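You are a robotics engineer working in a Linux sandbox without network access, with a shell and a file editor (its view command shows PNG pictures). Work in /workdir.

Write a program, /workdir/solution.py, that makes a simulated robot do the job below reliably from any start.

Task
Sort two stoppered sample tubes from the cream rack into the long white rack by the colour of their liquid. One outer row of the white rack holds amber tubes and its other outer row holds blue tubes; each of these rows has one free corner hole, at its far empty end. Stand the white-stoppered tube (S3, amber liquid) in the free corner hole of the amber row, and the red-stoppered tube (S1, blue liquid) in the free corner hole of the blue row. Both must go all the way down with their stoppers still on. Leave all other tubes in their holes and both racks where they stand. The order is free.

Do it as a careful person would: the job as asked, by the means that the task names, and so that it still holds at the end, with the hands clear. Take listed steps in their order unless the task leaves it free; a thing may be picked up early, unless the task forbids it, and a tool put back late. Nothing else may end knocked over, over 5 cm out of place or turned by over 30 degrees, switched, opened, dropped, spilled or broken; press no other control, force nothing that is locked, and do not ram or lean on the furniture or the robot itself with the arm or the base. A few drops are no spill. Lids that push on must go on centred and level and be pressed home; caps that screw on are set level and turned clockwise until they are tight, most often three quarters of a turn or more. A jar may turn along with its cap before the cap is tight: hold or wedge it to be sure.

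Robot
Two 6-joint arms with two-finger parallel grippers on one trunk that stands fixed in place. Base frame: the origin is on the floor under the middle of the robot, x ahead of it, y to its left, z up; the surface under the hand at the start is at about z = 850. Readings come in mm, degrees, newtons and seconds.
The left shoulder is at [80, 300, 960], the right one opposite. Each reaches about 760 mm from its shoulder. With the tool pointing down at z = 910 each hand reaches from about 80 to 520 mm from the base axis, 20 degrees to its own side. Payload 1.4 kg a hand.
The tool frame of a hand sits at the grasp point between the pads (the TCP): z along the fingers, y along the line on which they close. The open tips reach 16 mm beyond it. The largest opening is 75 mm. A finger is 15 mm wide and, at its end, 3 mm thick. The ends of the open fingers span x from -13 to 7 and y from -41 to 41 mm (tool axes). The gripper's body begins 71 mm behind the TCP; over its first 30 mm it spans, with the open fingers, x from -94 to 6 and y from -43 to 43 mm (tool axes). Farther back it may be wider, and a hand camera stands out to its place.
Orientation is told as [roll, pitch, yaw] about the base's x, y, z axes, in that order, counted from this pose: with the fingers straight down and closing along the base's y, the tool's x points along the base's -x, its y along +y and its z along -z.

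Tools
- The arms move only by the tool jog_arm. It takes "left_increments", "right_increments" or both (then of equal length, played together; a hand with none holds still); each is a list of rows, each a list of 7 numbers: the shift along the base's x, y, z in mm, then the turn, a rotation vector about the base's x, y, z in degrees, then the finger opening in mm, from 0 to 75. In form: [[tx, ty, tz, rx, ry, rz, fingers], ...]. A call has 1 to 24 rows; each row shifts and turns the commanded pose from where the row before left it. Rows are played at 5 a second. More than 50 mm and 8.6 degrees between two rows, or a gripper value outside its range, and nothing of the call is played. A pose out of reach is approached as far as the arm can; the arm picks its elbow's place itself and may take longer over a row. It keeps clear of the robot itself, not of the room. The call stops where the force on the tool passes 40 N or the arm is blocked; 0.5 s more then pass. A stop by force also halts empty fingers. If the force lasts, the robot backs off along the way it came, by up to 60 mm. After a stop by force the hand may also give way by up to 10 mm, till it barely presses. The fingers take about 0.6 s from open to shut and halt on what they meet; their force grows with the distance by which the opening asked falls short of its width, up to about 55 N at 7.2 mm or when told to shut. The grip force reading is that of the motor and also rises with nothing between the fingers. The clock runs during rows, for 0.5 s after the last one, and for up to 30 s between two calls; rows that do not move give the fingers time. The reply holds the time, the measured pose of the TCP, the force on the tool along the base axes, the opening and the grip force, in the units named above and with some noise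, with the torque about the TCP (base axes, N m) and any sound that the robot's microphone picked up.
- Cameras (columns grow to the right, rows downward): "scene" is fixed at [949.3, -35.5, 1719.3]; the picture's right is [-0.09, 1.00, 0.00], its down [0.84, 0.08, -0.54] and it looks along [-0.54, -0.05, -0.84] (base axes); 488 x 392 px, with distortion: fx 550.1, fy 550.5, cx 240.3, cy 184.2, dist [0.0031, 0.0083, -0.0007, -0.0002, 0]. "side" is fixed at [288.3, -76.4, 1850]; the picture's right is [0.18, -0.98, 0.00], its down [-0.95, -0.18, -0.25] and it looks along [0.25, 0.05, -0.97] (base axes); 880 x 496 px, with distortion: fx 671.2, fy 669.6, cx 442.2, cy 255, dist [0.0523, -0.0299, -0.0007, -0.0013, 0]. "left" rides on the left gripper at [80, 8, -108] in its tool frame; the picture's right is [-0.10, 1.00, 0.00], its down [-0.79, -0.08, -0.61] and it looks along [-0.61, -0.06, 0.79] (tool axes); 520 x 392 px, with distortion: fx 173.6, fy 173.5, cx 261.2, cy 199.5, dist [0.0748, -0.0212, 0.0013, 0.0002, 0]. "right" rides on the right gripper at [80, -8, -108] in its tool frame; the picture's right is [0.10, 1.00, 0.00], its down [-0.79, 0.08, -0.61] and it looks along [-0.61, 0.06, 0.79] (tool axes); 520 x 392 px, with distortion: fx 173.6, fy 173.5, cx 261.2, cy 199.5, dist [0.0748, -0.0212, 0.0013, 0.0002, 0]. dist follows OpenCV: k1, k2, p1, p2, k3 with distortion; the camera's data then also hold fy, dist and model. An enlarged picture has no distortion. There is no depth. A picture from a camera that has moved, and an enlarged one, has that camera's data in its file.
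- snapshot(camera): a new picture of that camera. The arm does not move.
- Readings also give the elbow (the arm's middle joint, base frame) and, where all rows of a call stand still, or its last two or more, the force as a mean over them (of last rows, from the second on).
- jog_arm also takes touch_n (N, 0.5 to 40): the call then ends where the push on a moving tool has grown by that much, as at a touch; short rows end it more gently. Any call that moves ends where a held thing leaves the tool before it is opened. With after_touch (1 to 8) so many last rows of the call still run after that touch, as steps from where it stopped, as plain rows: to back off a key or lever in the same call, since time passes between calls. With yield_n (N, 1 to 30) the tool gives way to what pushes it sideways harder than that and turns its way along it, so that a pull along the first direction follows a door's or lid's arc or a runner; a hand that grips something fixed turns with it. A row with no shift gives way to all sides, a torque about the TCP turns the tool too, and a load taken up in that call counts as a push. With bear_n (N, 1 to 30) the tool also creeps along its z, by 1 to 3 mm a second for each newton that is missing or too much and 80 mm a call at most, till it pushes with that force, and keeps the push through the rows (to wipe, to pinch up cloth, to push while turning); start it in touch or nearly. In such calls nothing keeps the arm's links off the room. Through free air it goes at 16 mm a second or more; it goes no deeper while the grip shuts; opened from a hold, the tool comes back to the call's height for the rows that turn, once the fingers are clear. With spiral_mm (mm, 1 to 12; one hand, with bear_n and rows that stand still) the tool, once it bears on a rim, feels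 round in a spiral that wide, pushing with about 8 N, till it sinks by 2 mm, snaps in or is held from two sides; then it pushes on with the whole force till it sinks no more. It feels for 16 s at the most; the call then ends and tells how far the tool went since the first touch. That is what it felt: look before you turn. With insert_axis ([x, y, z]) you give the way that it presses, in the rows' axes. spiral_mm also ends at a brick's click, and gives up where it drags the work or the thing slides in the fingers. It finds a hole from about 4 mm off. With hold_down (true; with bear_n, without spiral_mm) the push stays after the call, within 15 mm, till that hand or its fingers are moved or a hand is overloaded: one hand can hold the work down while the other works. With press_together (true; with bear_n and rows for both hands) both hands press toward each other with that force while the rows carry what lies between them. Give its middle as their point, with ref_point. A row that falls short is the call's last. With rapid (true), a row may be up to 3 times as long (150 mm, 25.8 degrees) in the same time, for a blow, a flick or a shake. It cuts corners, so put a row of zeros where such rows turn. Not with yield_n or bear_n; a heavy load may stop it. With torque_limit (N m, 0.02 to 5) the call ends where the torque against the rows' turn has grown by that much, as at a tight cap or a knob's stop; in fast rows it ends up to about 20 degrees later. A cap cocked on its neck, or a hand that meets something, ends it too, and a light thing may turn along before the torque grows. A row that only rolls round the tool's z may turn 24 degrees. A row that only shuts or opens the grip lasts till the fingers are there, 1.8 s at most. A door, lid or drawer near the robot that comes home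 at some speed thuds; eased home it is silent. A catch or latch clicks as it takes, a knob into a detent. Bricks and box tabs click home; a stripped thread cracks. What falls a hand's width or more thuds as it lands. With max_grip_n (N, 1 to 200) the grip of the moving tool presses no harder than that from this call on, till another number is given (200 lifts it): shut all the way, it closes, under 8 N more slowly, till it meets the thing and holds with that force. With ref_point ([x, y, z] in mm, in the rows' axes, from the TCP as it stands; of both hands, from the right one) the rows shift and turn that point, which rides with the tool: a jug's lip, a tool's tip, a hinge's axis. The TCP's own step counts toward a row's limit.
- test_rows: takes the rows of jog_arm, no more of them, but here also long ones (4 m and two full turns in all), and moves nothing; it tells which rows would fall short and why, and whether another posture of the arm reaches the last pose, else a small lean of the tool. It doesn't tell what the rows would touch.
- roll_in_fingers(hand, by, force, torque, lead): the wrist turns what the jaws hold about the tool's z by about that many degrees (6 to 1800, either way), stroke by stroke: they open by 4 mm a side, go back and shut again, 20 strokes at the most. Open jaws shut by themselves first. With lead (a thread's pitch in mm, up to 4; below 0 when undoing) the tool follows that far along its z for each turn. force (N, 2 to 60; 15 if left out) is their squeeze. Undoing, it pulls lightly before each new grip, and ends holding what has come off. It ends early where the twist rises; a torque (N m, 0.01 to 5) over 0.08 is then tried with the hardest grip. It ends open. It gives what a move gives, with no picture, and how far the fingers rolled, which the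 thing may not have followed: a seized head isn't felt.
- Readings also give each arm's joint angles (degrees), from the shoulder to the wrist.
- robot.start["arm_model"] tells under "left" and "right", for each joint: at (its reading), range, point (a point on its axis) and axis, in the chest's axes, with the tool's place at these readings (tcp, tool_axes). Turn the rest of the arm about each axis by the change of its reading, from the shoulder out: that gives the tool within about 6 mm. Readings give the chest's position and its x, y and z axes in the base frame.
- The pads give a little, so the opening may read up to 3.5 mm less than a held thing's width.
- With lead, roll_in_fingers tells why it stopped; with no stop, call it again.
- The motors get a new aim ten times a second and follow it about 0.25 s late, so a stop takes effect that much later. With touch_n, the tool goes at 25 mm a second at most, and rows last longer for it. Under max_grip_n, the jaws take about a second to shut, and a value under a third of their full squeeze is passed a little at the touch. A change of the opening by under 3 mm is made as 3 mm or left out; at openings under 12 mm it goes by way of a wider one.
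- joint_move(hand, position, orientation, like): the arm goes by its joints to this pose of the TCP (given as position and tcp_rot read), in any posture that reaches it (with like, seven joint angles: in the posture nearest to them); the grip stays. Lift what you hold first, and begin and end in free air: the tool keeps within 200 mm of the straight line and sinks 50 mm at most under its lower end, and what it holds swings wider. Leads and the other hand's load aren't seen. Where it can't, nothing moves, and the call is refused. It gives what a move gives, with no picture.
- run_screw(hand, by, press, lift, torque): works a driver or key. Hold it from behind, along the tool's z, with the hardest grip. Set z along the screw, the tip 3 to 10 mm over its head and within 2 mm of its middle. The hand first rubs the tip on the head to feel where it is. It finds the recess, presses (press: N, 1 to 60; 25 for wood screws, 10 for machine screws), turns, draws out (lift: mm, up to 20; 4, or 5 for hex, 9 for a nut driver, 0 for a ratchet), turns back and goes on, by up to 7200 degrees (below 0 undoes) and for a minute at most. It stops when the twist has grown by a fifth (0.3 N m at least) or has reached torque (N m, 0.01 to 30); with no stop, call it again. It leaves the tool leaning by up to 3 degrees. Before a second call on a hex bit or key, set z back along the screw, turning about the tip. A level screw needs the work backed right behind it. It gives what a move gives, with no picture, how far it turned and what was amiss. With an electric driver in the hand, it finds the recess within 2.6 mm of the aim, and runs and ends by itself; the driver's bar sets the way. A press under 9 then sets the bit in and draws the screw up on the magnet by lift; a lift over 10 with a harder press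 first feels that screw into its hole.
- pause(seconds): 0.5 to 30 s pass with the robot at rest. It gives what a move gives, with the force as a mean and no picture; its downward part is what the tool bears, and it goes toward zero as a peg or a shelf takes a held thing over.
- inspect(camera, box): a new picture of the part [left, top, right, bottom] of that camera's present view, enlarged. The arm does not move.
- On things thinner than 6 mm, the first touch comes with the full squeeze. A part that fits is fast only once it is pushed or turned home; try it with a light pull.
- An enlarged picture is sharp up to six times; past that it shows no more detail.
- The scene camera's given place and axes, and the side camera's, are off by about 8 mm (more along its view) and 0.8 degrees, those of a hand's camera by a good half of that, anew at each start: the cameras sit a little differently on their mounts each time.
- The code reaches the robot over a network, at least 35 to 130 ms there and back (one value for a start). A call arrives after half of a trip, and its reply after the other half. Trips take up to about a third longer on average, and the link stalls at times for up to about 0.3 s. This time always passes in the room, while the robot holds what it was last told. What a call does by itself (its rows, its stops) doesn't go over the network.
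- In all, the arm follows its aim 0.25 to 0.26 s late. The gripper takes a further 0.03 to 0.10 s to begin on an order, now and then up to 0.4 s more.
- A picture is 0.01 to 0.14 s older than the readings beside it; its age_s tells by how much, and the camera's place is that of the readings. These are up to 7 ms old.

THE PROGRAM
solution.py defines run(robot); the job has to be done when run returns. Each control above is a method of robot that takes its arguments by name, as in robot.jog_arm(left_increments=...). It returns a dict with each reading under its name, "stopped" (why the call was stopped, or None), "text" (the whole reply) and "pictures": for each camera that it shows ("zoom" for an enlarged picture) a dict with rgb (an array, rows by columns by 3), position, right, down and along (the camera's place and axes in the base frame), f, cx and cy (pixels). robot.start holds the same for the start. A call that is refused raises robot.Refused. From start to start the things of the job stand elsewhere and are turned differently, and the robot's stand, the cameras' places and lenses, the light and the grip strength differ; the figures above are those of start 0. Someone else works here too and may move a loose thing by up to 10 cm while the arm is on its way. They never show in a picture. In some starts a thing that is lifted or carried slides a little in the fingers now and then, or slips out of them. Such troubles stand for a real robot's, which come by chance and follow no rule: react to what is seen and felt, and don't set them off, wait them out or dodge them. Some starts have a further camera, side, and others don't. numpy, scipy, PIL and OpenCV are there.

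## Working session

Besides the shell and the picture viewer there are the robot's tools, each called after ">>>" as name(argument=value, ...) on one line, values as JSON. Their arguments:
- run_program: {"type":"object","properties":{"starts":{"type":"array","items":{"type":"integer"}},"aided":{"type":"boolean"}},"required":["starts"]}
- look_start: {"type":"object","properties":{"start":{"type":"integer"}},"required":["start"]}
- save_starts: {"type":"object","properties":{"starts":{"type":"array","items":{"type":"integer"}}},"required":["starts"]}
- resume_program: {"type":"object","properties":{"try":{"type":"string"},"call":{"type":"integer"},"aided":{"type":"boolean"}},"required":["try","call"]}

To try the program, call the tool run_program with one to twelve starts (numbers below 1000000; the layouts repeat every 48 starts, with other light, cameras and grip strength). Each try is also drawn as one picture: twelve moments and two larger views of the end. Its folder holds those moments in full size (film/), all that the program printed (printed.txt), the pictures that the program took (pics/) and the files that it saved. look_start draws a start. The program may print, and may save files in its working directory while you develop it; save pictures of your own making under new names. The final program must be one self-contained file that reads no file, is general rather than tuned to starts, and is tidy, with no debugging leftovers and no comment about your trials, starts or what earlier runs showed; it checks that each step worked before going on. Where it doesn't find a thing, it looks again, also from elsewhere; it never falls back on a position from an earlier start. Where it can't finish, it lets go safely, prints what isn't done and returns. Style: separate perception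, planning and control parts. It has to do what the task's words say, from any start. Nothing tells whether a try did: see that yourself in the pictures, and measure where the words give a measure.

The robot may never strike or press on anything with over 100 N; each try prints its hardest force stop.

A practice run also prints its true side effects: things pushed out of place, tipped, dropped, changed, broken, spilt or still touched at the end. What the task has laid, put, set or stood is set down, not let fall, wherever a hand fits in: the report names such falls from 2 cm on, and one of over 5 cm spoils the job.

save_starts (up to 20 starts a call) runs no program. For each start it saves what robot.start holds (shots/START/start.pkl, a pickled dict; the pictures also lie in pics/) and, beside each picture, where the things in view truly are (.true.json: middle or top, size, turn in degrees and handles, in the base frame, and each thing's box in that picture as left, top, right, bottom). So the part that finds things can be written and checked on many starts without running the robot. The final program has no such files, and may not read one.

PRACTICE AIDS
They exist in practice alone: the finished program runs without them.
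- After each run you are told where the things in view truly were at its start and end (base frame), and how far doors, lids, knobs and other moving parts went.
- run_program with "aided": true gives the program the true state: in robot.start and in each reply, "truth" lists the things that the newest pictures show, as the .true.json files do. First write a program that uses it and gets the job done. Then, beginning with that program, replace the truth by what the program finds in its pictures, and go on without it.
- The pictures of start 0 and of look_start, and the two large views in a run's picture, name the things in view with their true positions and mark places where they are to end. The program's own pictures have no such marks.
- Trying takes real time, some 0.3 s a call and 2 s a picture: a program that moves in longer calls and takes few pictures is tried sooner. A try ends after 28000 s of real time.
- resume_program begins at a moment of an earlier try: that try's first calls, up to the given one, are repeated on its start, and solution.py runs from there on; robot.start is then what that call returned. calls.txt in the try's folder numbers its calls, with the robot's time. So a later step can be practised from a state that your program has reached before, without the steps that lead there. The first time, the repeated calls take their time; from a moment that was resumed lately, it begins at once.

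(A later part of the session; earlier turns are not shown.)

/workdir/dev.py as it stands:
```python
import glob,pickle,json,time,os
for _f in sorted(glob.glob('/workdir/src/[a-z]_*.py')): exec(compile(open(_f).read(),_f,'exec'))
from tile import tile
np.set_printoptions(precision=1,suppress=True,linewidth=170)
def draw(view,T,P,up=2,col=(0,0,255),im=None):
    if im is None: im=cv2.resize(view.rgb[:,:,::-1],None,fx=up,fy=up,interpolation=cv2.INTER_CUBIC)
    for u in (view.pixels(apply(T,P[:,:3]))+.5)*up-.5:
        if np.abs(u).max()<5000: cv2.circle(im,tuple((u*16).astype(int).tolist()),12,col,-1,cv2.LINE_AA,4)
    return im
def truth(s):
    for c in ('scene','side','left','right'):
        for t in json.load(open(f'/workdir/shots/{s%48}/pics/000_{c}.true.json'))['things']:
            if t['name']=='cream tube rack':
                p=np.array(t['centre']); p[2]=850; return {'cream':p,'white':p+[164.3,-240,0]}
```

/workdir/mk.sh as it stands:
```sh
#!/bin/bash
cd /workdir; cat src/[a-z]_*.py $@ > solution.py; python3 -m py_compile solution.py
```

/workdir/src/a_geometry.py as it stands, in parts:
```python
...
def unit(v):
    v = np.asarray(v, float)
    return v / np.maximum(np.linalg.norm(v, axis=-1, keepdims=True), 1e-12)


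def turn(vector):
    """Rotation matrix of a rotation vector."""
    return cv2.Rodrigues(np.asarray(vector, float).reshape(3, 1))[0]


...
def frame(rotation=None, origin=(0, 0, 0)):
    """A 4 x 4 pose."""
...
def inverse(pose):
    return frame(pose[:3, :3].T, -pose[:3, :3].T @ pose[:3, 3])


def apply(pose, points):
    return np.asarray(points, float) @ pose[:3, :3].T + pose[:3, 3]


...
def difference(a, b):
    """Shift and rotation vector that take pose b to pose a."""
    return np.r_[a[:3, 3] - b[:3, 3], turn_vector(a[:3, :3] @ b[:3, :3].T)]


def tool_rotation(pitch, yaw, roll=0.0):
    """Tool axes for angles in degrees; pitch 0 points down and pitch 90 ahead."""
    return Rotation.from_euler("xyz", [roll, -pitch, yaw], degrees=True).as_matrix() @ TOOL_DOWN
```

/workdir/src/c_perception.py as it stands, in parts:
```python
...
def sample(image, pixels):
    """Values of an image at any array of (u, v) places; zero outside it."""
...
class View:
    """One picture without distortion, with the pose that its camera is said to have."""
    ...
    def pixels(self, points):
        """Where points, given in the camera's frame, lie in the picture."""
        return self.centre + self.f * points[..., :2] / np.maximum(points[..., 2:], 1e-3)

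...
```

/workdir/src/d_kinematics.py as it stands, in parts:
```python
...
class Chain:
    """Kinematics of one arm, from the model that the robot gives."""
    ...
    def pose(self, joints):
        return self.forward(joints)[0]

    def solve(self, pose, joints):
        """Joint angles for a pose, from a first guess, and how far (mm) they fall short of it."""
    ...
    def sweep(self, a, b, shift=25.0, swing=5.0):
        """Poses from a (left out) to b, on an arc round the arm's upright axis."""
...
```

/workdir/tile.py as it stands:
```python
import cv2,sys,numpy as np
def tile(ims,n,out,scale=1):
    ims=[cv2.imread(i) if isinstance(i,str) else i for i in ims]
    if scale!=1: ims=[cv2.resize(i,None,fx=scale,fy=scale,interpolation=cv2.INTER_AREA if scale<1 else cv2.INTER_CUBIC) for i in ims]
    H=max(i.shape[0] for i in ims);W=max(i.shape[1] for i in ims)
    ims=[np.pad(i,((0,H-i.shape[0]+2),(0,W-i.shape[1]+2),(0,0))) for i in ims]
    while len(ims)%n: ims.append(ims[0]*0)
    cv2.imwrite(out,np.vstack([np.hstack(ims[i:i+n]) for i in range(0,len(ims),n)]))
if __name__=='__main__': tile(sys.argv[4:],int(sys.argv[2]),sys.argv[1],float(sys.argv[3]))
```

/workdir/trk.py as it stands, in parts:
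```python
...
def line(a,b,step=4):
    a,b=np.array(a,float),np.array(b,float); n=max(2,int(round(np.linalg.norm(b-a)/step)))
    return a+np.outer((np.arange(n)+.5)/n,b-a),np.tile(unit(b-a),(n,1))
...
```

View /workdir/v/a.png

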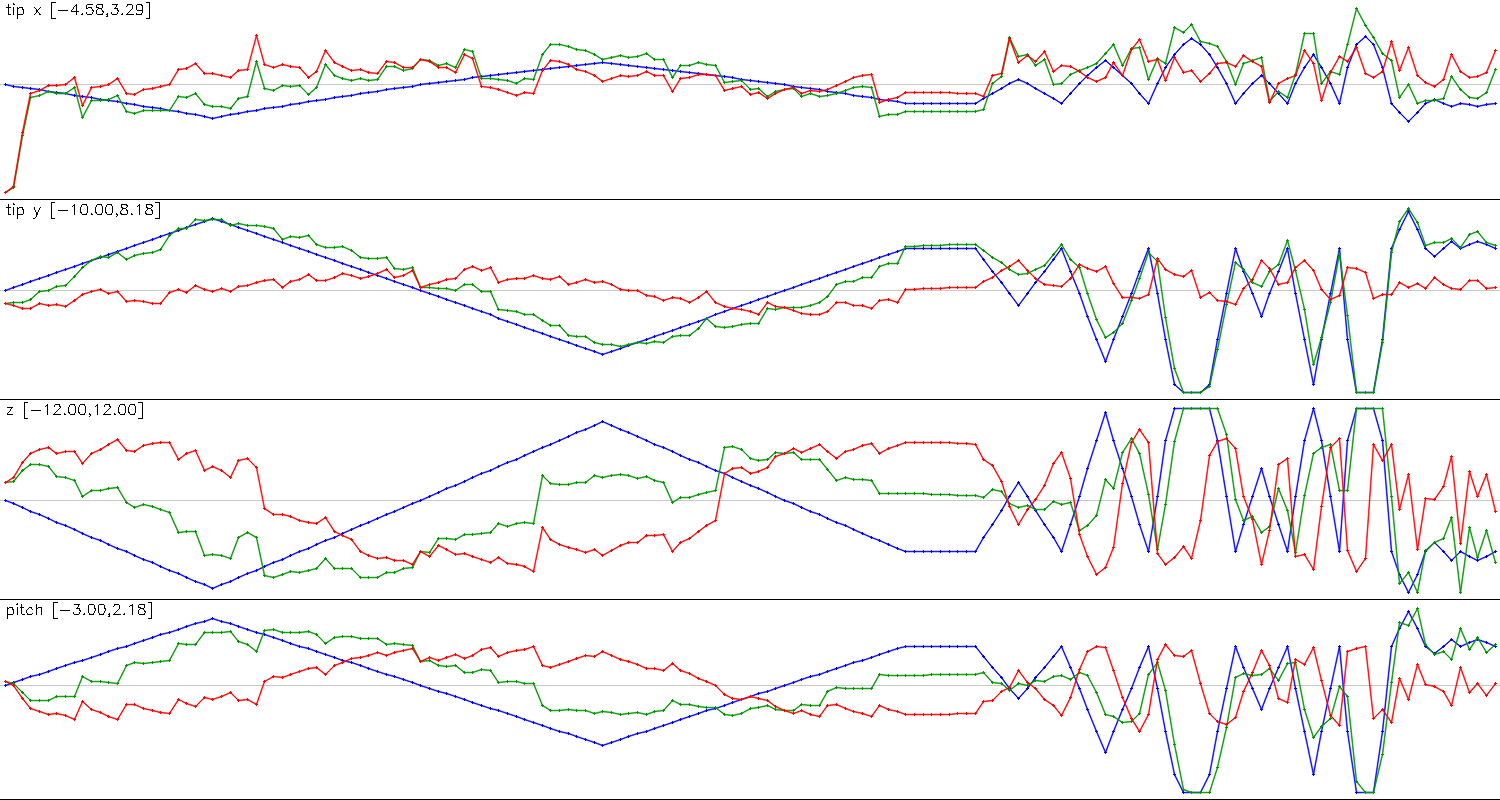

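```bash
cd /workdir; cat > src/f_control.py <<'E'


# ----------------------------------------------------------------------------- control

class Trouble(Exception):
    """A step didn't work out."""


class Arm:
    """Drives one arm. Its poses are as the motors read them."""

    def __init__(self, robot, hand):
        self.robot, self.hand = robot, hand
        self.chain = Chain(robot.start, hand)
        self.read(robot.start)
        self.command, self.opening = self.pose, 75.0

    def read(self, reply):
        roll, pitch, yaw = reply[self.hand + "_tcp_rot"]
        self.pose = frame(tool_rotation(-pitch, yaw, roll), reply[self.hand + "_position"])
        self.joints = np.radians(reply[self.hand + "_joint angles"])[self.chain.used]
        self.width = reply[self.hand + "_gripper_width"]
        self.force = np.array(reply[self.hand + "_wrist_force"])

    def play(self, commands, **options):
        """Commands these poses one after the other and reads where the arm got to."""
        steps = [difference(b, a) for a, b in zip([self.command, *commands], commands)]
        rows = [[*map(float, step[:3]), *map(float, np.degrees(step[3:])), float(self.opening)] for step in steps]
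        for first in range(0, len(rows), 24):
            reply = self.robot.jog_arm(**{self.hand + "_increments": rows[first:first + 24]}, **options)
            self.read(reply)
            if reply["stopped"]:
                self.command = self.pose
                raise Trouble(f"the {self.hand} arm was stopped: {reply['stopped']}")
        self.command = commands[-1]

    def go(self, pose, **options):
        self.play(self.chain.sweep(self.command, pose), **options)

    def set_opening(self, opening, **options):
        self.opening = opening
        self.play([self.command] * 3, **options)
E
cat > exp5.py <<'E'
import pickle,time
def run(robot):
    out={}
    R,L=Arm(robot,'right'),Arm(robot,'left')
    for a in (R,L): a.go(frame(a.pose[:3,:3],a.pose[:3,3]+[0,0,90]))
    R.go(frame(tool_rotation(90,0),[560,-200,1150]))
    p=frame(tool_rotation(40,-88),[470,60,1150]); print(L.chain.solve(p,L.joints)[1]); L.go(frame(tool_rotation(40,0),[450,300,1150])); L.go(p)
    def shot(cam,box,tag): out[tag]=(robot.inspect(camera=cam,box=box)['pictures']['zoom'],R.pose,L.pose,R.width)
    def at(cam,P,z):
        pic=robot.snapshot(camera=cam)['pictures'][cam]; v=View(pic); u=v.pixels(apply(inverse(v.pose),P)); h=v.size/z/2; u=np.clip(u,h,v.size-h); return [*map(float,u-h),*map(float,u+h)]
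    for w in (75,24):
        R.set_opening(w)
        shot('right',[180,140,340,260],f'own{w}')
        shot('left',at('left',[475,-200,1150],3.6),f'prof{w}')
        shot('side',at('side',[500,-200,1150],3.6),f'top{w}')
    pickle.dump(out,open('out.pkl','wb'))
E
./mk.sh exp5.py; python3 - <<'E'
from dev import *
for s in range(0,40,4):
    d=pickle.load(open(f'shots/{s}/start.pkl','rb'))
    for h in ('right',):
        r=d[h+'_tcp_rot'];P=frame(tool_rotation(-r[1],r[2],r[0]),d[h+'_position']); v=View(d['pictures'][h]); M=inverse(P)@v.pose
        print(s,M[:3,3],np.round(M[:3,2],2).tolist(),v.f,v.size,v.centre,d['pictures']['scene']['rgb'].shape)
E
```

```text
0 [  79.8   -8.9 -108.5] [-0.61, 0.06, 0.79] 173.6 [520 392] [261.2 199.5] (392, 488, 3)
4 [  79.5   -7.4 -108.4] [-0.61, 0.06, 0.79] 173.6 [520 392] [261.2 199.5] (392, 488, 3)
8 [  79.1   -7.4 -108.7] [-0.61, 0.06, 0.79] 173.6 [520 392] [261.2 199.5] (392, 488, 3)
12 [  79.5   -8.4 -108.6] [-0.61, 0.06, 0.79] 173.6 [520 392] [261.2 199.5] (392, 488, 3)
16 [  79.2   -7.2 -108.4] [-0.61, 0.06, 0.79] 173.6 [520 392] [261.2 199.5] (392, 488, 3)
20 [  77.2   -7.1 -106.4] [-0.61, 0.06, 0.79] 173.6 [520 392] [261.2 199.5] (392, 488, 3)
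24 [  78.9   -7.6 -108.2] [-0.61, 0.06, 0.79] 173.6 [520 392] [261.2 199.5] (392, 488, 3)
28 [  80.2   -7.1 -108.8] [-0.61, 0.06, 0.79] 173.6 [520 392] [261.2 199.5] (392, 488, 3)
32 [  79.5   -6.8 -108.5] [-0.61, 0.06, 0.79] 173.6 [520 392] [261.2 199.5] (392, 488, 3)
36 [  79.8   -7.  -108.5] [-0.61, 0.06, 0.79] 173.6 [520 392] [261.2 199.5] (392, 488, 3)
```

>>> run_program(starts=[0])

```text
start 0: the program ran to its end; ended at 16 s after 17 calls; force stops 0; side effects: none; picture: runs/008_start0/film.png
truly, at the start (base frame, mm): sample tube middle [487.0, 111.0, 905.0], turned -90.0 degrees; white rack back row hole 15 top [697.0, -249.0, 887.0], turned -90.0 degrees; sample tube middle [487.0, 163.0, 905.0], turned -90.0 degrees; white rack front row hole 1 top [631.0, -37.0, 887.0], turned -90.0 degrees; tube stopper middle [487.0, 163.0, 957.0], turned -90.0 degrees; glass test tube middle [512.0, 136.0, 905.0], turned -90.0 degrees; tube stopper middle [487.0, 111.0, 957.0], turned -90.0 degrees; cream tube rack middle [500.0, 97.0, 881.0], turned -90.0 degrees; glass test tube middle [512.0, 85.0, 905.0], turned -90.0 degrees; glass test tube middle [633.0, -249.0, 937.0], turned -90.0 degrees; glass test tube middle [633.0, -234.0, 937.0], turned -90.0 degrees; glass test tube middle [633.0, -219.0, 937.0], turned -90.0 degrees; glass test tube middle [633.0, -204.0, 937.0], turned -90.0 degrees; glass test tube middle [632.0, -188.0, 937.0], turned -90.0 degrees; glass test tube middle [632.0, -173.0, 937.0], turned -90.0 degrees; glass test tube middle [632.0, -158.0, 937.0], turned -90.0 degrees
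truly, at the end (base frame, mm): sample tube middle [487.0, 111.0, 905.0], turned -90.0 degrees; white rack back row hole 15 top [697.0, -249.0, 887.0], turned -90.0 degrees; sample tube middle [487.0, 163.0, 905.0], turned -90.0 degrees; white rack front row hole 1 top [631.0, -37.0, 887.0], turned -90.0 degrees; tube stopper middle [487.0, 163.0, 957.0], turned -90.0 degrees; tube stopper middle [487.0, 111.0, 957.0], turned -90.0 degrees; glass test tube middle [633.0, -204.0, 937.0], turned -90.0 degrees; glass test tube middle [632.0, -188.0, 937.0], turned -90.0 degrees; glass test tube middle [633.0, -219.0, 937.0], turned -90.0 degrees; glass test tube middle [632.0, -173.0, 937.0], turned -90.0 degrees; glass test tube middle [633.0, -234.0, 937.0], turned -90.0 degrees; glass test tube middle [632.0, -158.0, 937.0], turned -90.0 degrees; glass test tube middle [633.0, -249.0, 937.0], turned -90.0 degrees; glass test tube middle [512.0, 136.0, 905.0], turned -90.0 degrees; glass test tube middle [512.0, 85.0, 905.0], turned -90.0 degrees; cream tube rack middle [500.0, 97.0, 881.0], turned -90.0 degrees
243.21770298399585
```

```bash
cd /workdir; python3 - <<'E'
from dev import *
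for s in (8,11):
    out,am=pickle.load(open(f'cal{s}.pkl','rb'))
    M=np.array([(inverse(o['pose'])@View(o['pic']).pose)[:3,3] for o in out if o['hand']=='right']); print(M.mean(0),np.round(M.std(0),2))
out=pickle.load(open('runs/008_start0/out.pkl','rb'))
ims=[]
for k,(pic,Rp,Lp,w) in out.items():
    v=View(pic); im=v.rgb[:,:,::-1].copy()
    if k[0]=='t': im=im[:,180:700].copy()
    ims.append(im); print(k,w,v.f,v.centre,(inverse(Rp)@v.pose)[:3,3])
tile(ims,3,'v/a.png',1.1)
E
```

```text
[  78.8   -7.7 -107.8] [0.5 0.3 0.4]
[  79.4   -7.2 -108.2] [0.3 0.2 0.3]
own75 75.0 571.1 [263.8 194.3] [  79.3   -8.5 -108.3]
prof75 75.0 633.7 [593.7  82.8] [ -21.8  480.9 -160.1]
top75 75.0 2420.2 [-91.4 263.3] [-695.1  131.7 -269.2]
own24 23.8 571.1 [263.8 194.3] [  79.3   -8.5 -108.2]
prof24 23.8 633.7 [593.4  82.8] [ -22.8  480.7 -163.1]
top24 23.8 2420.2 [-91.4 263.3] [-695.7  129.1 -267.3]
```

View /workdir/v/a.png

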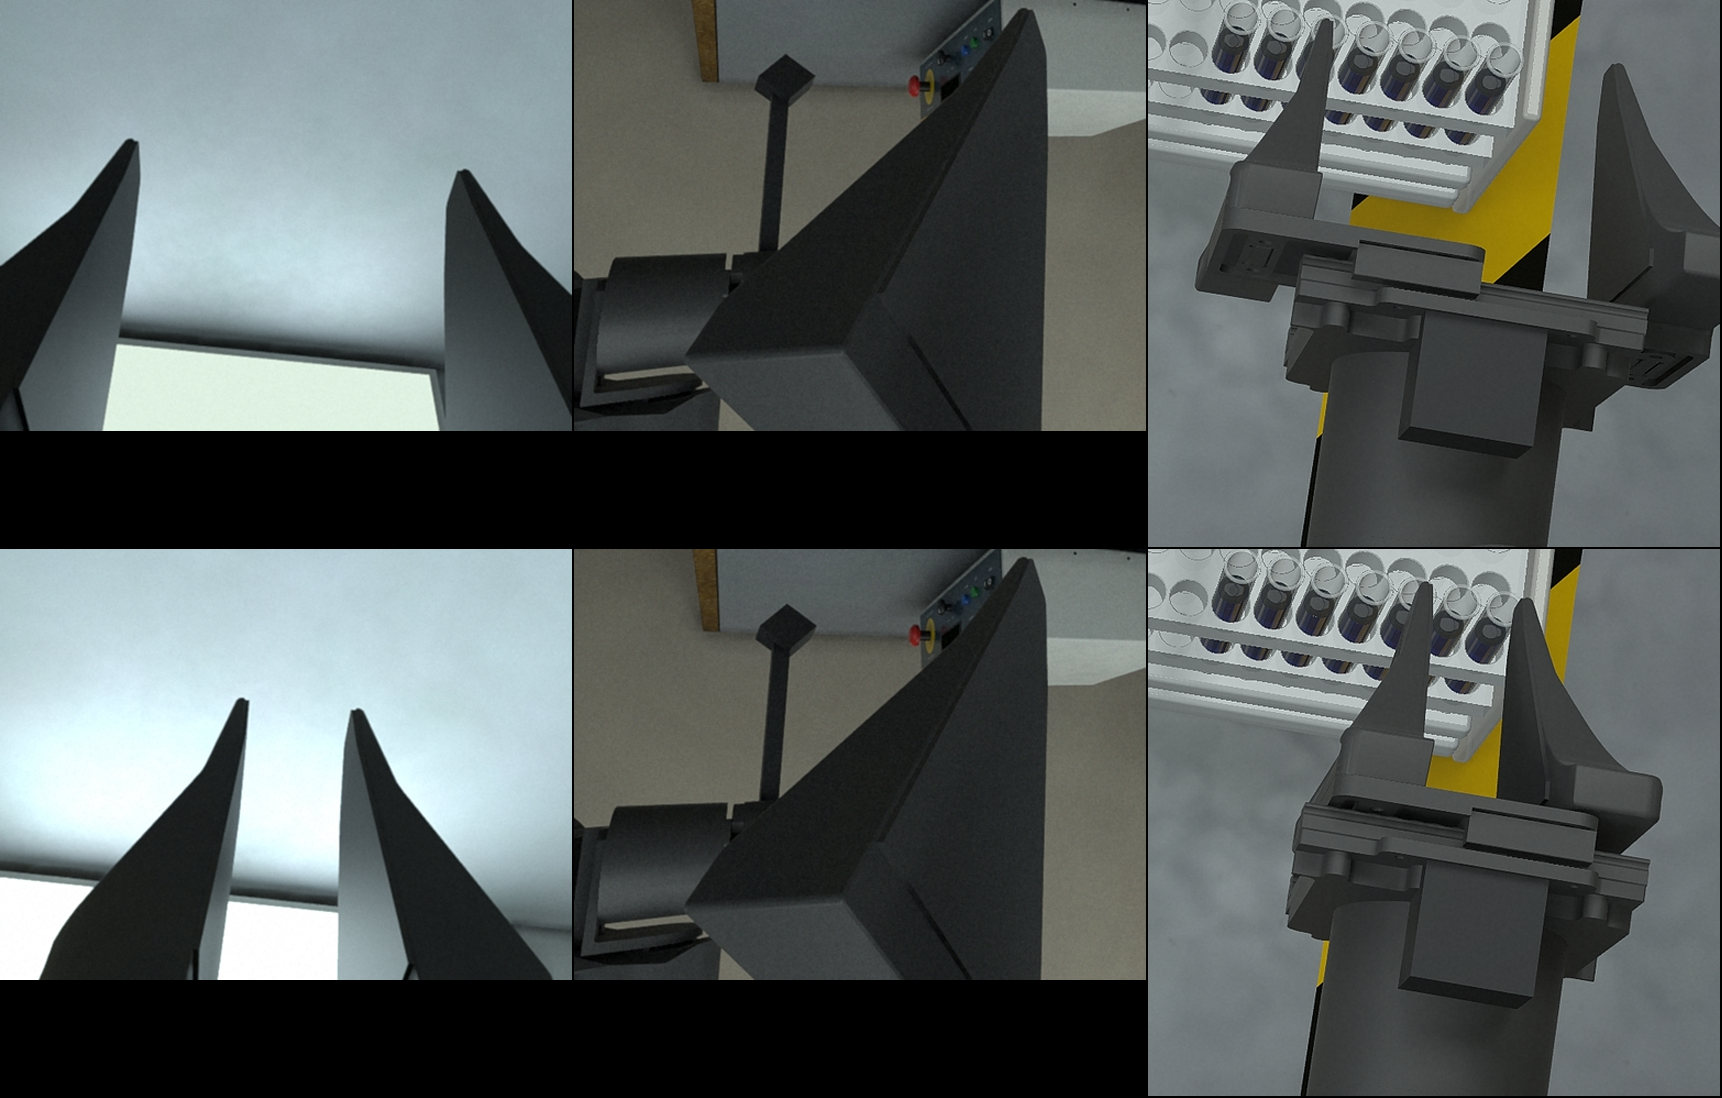

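```bash
cd /workdir; cat > exp5.py <<'E'
import pickle,time
def run(robot):
    out={}
    R,L=Arm(robot,'right'),Arm(robot,'left')
    for a in (R,L): a.go(frame(a.pose[:3,:3],a.pose[:3,3]+[0,0,90]))
    def shot(cam,box,tag): out[tag]=(robot.inspect(camera=cam,box=box)['pictures']['zoom'],R.pose,L.pose,R.width)
    def at(cam,P,z):
        pic=robot.snapshot(camera=cam)['pictures'][cam]; v=View(pic); u=v.pixels(apply(inverse(v.pose),P)); h=v.size/z/2; u=np.clip(u,h,v.size-h); return [*map(float,u-h),*map(float,u+h)]
    p=frame(tool_rotation(90,28),[480,-76,1150]); R.go(p); R.set_opening(24)
    for k,ang in (('top',0),('prof',90)):
        c=np.array([288,-76,1850.]); v=unit(p[:3,3]-c)
        q=p@frame(turn([0,0,np.radians(ang)])); R.go(q)
        shot('side',at('side',apply(q,[0,0,-70]),2.3),k)
        shot('side',at('side',apply(q,[0,0,-20]),6),k+'z')
    R.go(p)
    for a in (R,L):
        a.go(frame(tool_rotation(75,0),a.chain.base+[480,0,1150]))
        for w in (75,50,24,12):
            a.set_opening(w); out[f'own{a.hand}{w}']=(robot.inspect(camera=a.hand,box=[190,150,330,250])['pictures']['zoom'],a.pose,None,a.width)
    pickle.dump(out,open('out.pkl','wb'))
E
./mk.sh exp5.py
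```

```text
(no output)
```

>>> run_program(starts=[0])

```text
start 0: the program ran to its end; ended at 37 s after 33 calls; force stops 0; side effects: none; picture: runs/009_start0/film.png
truly, at the start (base frame, mm): sample tube middle [487.0, 111.0, 905.0], turned -90.0 degrees; white rack back row hole 15 top [697.0, -249.0, 887.0], turned -90.0 degrees; sample tube middle [487.0, 163.0, 905.0], turned -90.0 degrees; white rack front row hole 1 top [631.0, -37.0, 887.0], turned -90.0 degrees; tube stopper middle [487.0, 163.0, 957.0], turned -90.0 degrees; glass test tube middle [512.0, 136.0, 905.0], turned -90.0 degrees; tube stopper middle [487.0, 111.0, 957.0], turned -90.0 degrees; cream tube rack middle [500.0, 97.0, 881.0], turned -90.0 degrees; glass test tube middle [512.0, 85.0, 905.0], turned -90.0 degrees; glass test tube middle [633.0, -249.0, 937.0], turned -90.0 degrees; glass test tube middle [633.0, -234.0, 937.0], turned -90.0 degrees; glass test tube middle [633.0, -219.0, 937.0], turned -90.0 degrees; glass test tube middle [633.0, -204.0, 937.0], turned -90.0 degrees; glass test tube middle [632.0, -188.0, 937.0], turned -90.0 degrees; glass test tube middle [632.0, -173.0, 937.0], turned -90.0 degrees; glass test tube middle [632.0, -158.0, 937.0], turned -90.0 degrees
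truly, at the end (base frame, mm): sample tube middle [487.0, 111.0, 905.0], turned -90.0 degrees; white rack back row hole 15 top [697.0, -249.0, 887.0], turned -90.0 degrees; sample tube middle [487.0, 163.0, 905.0], turned -90.0 degrees; white rack front row hole 1 top [631.0, -37.0, 887.0], turned -90.0 degrees; tube stopper middle [487.0, 163.0, 957.0], turned -90.0 degrees; glass test tube middle [633.0, -249.0, 937.0], turned -90.0 degrees; glass test tube middle [633.0, -234.0, 937.0], turned -90.0 degrees; glass test tube middle [633.0, -219.0, 937.0], turned -90.0 degrees; tube stopper middle [487.0, 111.0, 957.0], turned -90.0 degrees; glass test tube middle [633.0, -204.0, 937.0], turned -90.0 degrees; glass test tube middle [632.0, -188.0, 937.0], turned -90.0 degrees; glass test tube middle [632.0, -173.0, 937.0], turned -90.0 degrees; glass test tube middle [632.0, -158.0, 937.0], turned -90.0 degrees; glass test tube middle [512.0, 136.0, 905.0], turned -90.0 degrees; glass test tube middle [697.0, -142.0, 937.0], turned -90.0 degrees; glass test tube middle [512.0, 85.0, 905.0], turned -90.0 degrees
```

```bash
cd /workdir; python3 - <<'E'
from dev import *
out=pickle.load(open(sorted(glob.glob('runs/*_start0/out.pkl'))[-1],'rb'))
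ims=[]
# rectify on to tool planes: 4 px/mm, z to the right
for k,plane,lvl in (('prof','xz',12),('top','yz',0)):
    pic,Rp,_,w=out[k]; v=View(pic); T=inverse(v.pose)@Rp
    z,a=np.meshgrid(np.arange(-190,30,.25),np.arange(-110,110,.25))
    s=np.sign((inverse(T)[:3,3])[1])
    P=np.dstack([a,0*a+s*lvl,z]) if plane=='xz' else np.dstack([0*a,a,z])
    print(k,inverse(T)[:3,3])
    im=(255*(sample(v.rgb,v.pixels(apply(T,P)))/255)**.6).astype(np.uint8)[:,:,::-1].copy()
    for t in range(-180,30,20):
        x=(t+190)*4; cv2.line(im,(x,0),(x,880),(0,255,255),1); cv2.putText(im,str(t),(x+2,12),0,.45,(0,0,255))
    for t in range(-100,110,20):
        y=(t+110)*4; cv2.line(im,(0,y),(880,y),(0,255,255),1); cv2.putText(im,str(t),(2,y-2),0,.45,(0,0,255))
    ims.append(im)
tile(ims,2,'v/a.png')
E
```

```text
prof [  84.9  695.7 -165.9]
top [-693.9   96.8 -161.2]
```

View /workdir/v/a.png

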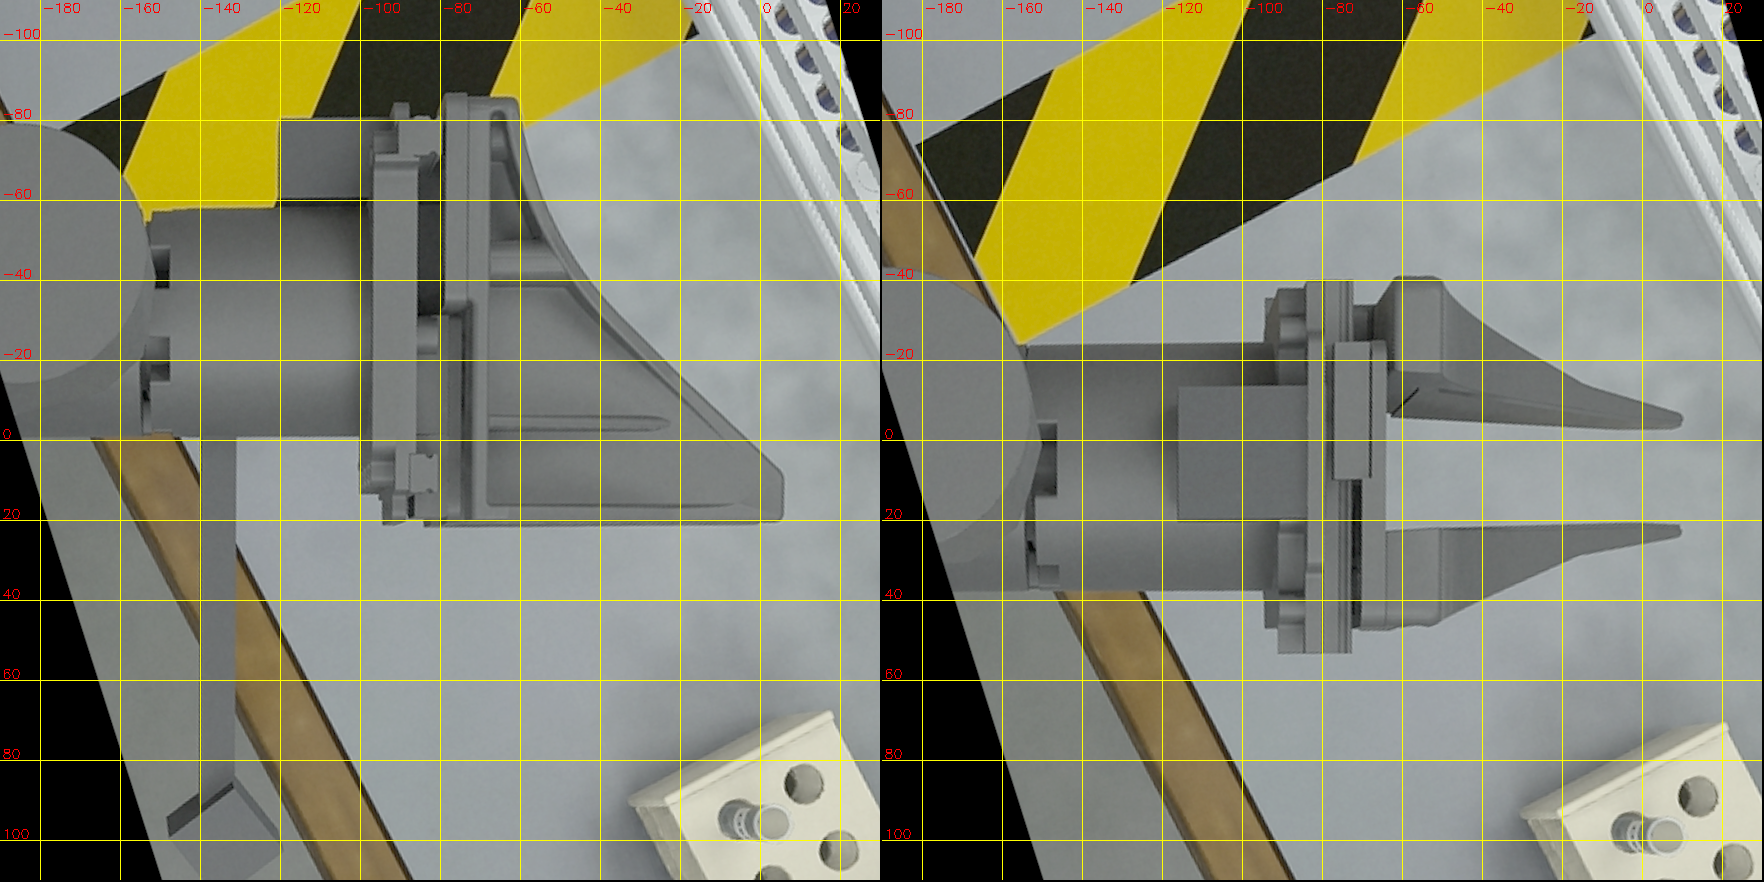

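```bash
cd /workdir; ls; ls runs; wc -l src/*; cat mk.sh dev.py
```

```text
__pycache__
an1.py
an3.py
cal11.pkl
cal8.pkl
dev.py
exp1.py
exp2.py
exp3.py
exp4.py
exp5.py
exp_base.py
geo1.py
geo2.py
geo3.py
geo_c.pkl
geo_init.pkl
geo_w.pkl
kin.py
mk.sh
mont.py
pics
plot.py
runs
shots
solution.py
src
start0
summ.py
t_fit.py
t_scan.py
tile.py
trk.py
v
003_start0
004_start0
005_start9
006_start11
006_start8
007_start11
008_start0
009_start0
   66 src/a_geometry.py
  100 src/b_models.py
  216 src/c_perception.py
   64 src/d_kinematics.py
   42 src/f_control.py
  488 total
#!/bin/bash
cd /workdir; cat src/[a-z]_*.py $@ > solution.py; python3 -m py_compile solution.py
import glob,pickle,json,time,os
for _f in sorted(glob.glob('/workdir/src/[a-z]_*.py')): exec(compile(open(_f).read(),_f,'exec'))
from tile import tile
np.set_printoptions(precision=1,suppress=True,linewidth=170)
def draw(view,T,P,up=2,col=(0,0,255),im=None):
    if im is None: im=cv2.resize(view.rgb[:,:,::-1],None,fx=up,fy=up,interpolation=cv2.INTER_CUBIC)
    for u in (view.pixels(apply(T,P[:,:3]))+.5)*up-.5:
        if np.abs(u).max()<5000: cv2.circle(im,tuple((u*16).astype(int).tolist()),12,col,-1,cv2.LINE_AA,4)
    return im
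def truth(s):
    for c in ('scene','side','left','right'):
        for t in json.load(open(f'/workdir/shots/{s%48}/pics/000_{c}.true.json'))['things']:
            if t['name']=='cream tube rack':
                p=np.array(t['centre']); p[2]=850; return {'cream':p,'white':p+[164.3,-240,0]}
```

```bash
cd /workdir; cat src/a_geometry.py src/b_models.py
```

```text
"""Moves two stoppered tubes from the cream rack to their corner holes in the white rack.

Parts: geometry, object models, perception, planning, control, and the job itself.
Lengths are in mm; angles are in radians unless a name or a comment says degrees.
"""
import itertools

import cv2
import numpy as np
from scipy import fft, ndimage, optimize
from scipy.spatial.transform import Rotation

# ----------------------------------------------------------------------------- geometry

UP = np.array([0.0, 0.0, 1.0])
TOOL_DOWN = np.diag([-1.0, 1.0, -1.0])


def unit(v):
    v = np.asarray(v, float)
    return v / np.maximum(np.linalg.norm(v, axis=-1, keepdims=True), 1e-12)


def turn(vector):
    """Rotation matrix of a rotation vector."""
    return cv2.Rodrigues(np.asarray(vector, float).reshape(3, 1))[0]


def turn_vector(matrix):
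    return Rotation.from_matrix(matrix).as_rotvec()


def frame(rotation=None, origin=(0, 0, 0)):
    """A 4 x 4 pose."""
    pose = np.eye(4)
    if rotation is not None:
        u, _, vt = np.linalg.svd(rotation)
        pose[:3, :3] = u @ vt
    pose[:3, 3] = origin
    return pose


def inverse(pose):
    return frame(pose[:3, :3].T, -pose[:3, :3].T @ pose[:3, 3])


def apply(pose, points):
    return np.asarray(points, float) @ pose[:3, :3].T + pose[:3, 3]


def nudge(step, centre=(0, 0, 0)):
    """The motion that turns by step[3:] about centre and shifts by step[:3]."""
    pose = np.eye(4)
    pose[:3, :3] = turn(step[3:])
    pose[:3, 3] = centre - pose[:3, :3] @ centre + step[:3]
    return pose


def difference(a, b):
    """Shift and rotation vector that take pose b to pose a."""
    return np.r_[a[:3, 3] - b[:3, 3], turn_vector(a[:3, :3] @ b[:3, :3].T)]


def tool_rotation(pitch, yaw, roll=0.0):
    """Tool axes for angles in degrees; pitch 0 points down and pitch 90 ahead."""
    return Rotation.from_euler("xyz", [roll, -pitch, yaw], degrees=True).as_matrix() @ TOOL_DOWN


# ----------------------------------------------------------------------------- object models

TABLE_Z = 850.0
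TUBE_RADIUS, TUBE_LENGTH = 6.0, 100.0
STOPPER_RADIUS, STOPPER_HEIGHT = 7.0, 11.0
BLUE, AMBER, RED = range(3)


def line_samples(a, b, spacing=4.0):
    """Points on a straight edge, each followed by the edge's direction."""
    a, b = np.array(a, float), np.array(b, float)
    count = max(2, round(np.linalg.norm(b - a) / spacing))
    points = a + np.outer((np.arange(count) + 0.5) / count, b - a)
    return np.c_[points, np.tile(unit(b - a), (count, 1))]


def ring_samples(x, y, z, radius, count=12):
    """Points on a level circle, each followed by its tangent."""
    angle = (np.arange(count) + 0.5) * 2 * np.pi / count
    cos, sin, zero = np.cos(angle), np.sin(angle), np.zeros(count)
    return np.c_[x + radius * cos, y + radius * sin, zero + z, -sin, cos, zero]


class Rack:
    """A rack in its own frame: origin on the table under its middle, y along its rows."""

    def __init__(self, name, rows, columns, pitch, hole_radius, plates, shelves, half_width, ends, seat):
        self.name, self.pitch, self.seat = name, np.array(pitch), seat
        self.top = plates[0][1]
        grid = np.stack(np.meshgrid(np.arange(rows) - (rows - 1) / 2,
                                    np.arange(columns) - (columns - 1) / 2, indexing="ij"), -1)
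        self.holes = grid * self.pitch
        inner, outer, end_width, end_height = ends
        self.size = np.array([end_width, outer, end_height])
        self.boxes, rims, outline = [], [], []
        for low, high in plates:
            rims += [ring_samples(x, y, high, hole_radius) for x, y in self.holes.reshape(-1, 2)]
        for low, high in plates + shelves:
            self.boxes.append(((-half_width, -inner, low), (half_width, inner, high)))
            for x, z in itertools.product((-half_width, half_width), (low, high)):
                outline.append(line_samples((x, 2 - inner, z), (x, inner - 2, z)))
        for side in (-1, 1):
            near, far = sorted((side * inner, side * outer))
            self.boxes.append(((-end_width, near, 0), (end_width, far, end_height)))
            for y in (near, far):
                outline.append(line_samples((3 - end_width, y, end_height), (end_width - 3, y, end_height)))
                outline += [line_samples((x, y, 4), (x, y, end_height - 3)) for x in (-end_width, end_width)]
            outline.append(line_samples((3 - end_width, side * inner, self.top),
                                        (end_width - 3, side * inner, self.top)))
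        self.edges = np.vstack(rims + outline)
        self.is_rim = np.arange(len(self.edges)) < sum(map(len, rims))
        self.tubes = []     # (x, y, top z) of what stands in it
        self.marks = np.zeros((0, 5))   # (x, y, z, colour, weight): where a colour should or shouldn't show

    def hidden(self, points, eye, by_tubes=True):
        """Which points the rack's own parts hide from an eye (all in the rack's frame)."""
        ray = eye - points
        ray[np.abs(ray) < 1e-6] = 1e-6
        hidden = np.zeros(len(points), bool)
        for low, high in self.boxes:
            a, b = (np.add(low, 0.15) - points) / ray, (np.subtract(high, 0.15) - points) / ray
            enter, leave = np.minimum(a, b).max(1), np.maximum(a, b).min(1)
            hidden |= (enter < leave) & (leave > 0)
        for x, y, top in self.tubes if by_tubes else []:
            hidden |= behind_tube(points, eye, (x, y), self.seat, top, TUBE_RADIUS + 0.4)
        return hidden


def behind_tube(points, eye, axis, low, high, radius):
    """Which points an upright cylinder hides from an eye."""
    ray, offset = eye - points, points[:, :2] - axis
    flat = (ray[:, :2] ** 2).sum(1) + 1e-9
    nearest = -(offset * ray[:, :2]).sum(1) / flat
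    depth = radius ** 2 - ((offset + nearest[:, None] * ray[:, :2]) ** 2).sum(1)
    half = np.sqrt(np.maximum(depth, 0) / flat)
    a, b = (np.array([[low], [high]]) - points[:, 2]) / (ray[:, 2] + 1e-9)
    enter = np.maximum(np.maximum(nearest - half, np.minimum(a, b)), 0)
    return (depth > 0) & (enter < np.minimum(nearest + half, np.maximum(a, b)))


def cream_rack():
    return Rack("cream", 2, 6, (26.0, 26.0), 6.8, plates=[(57.0, 60.0), (22.0, 25.0)], shelves=[(1.4, 4.4)],
                half_width=32.0, ends=(80.5, 84.0, 32.4, 61.7), seat=5.0)


def white_rack(mirrored=False):
    """The white rack, amber tubes in its +x row; mirrored tells at which end they stand."""
    rack = Rack("white", 4, 15, (21.55, 15.15), 6.5, plates=[(91.5, 103.0), (57.5, 69.1)],
                shelves=[(26.6, 36.2), (3.0, 15.2)], half_width=41.8, ends=(117.7, 124.7, 42.0, 115.0), seat=37.0)
    marks, rack.goals = [], {}
    for colour, row, count in ((AMBER, rack.holes[-1, ::-1], 8), (BLUE, rack.holes[0], 7)):
        row = row * (1, -1 if mirrored else 1)
        rack.goals[colour] = np.r_[row[-1], rack.seat]
        rack.tubes += [(x, y, rack.seat + TUBE_LENGTH) for x, y in row[:count]]
        for index, (x, y) in enumerate(row[:-1]):
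            marks += [(x, y, z, colour, 1 if index < count else -1) for z in (45, 74, 81, 105, 109)]
    rack.marks = np.array(marks, float)
    return rack
```

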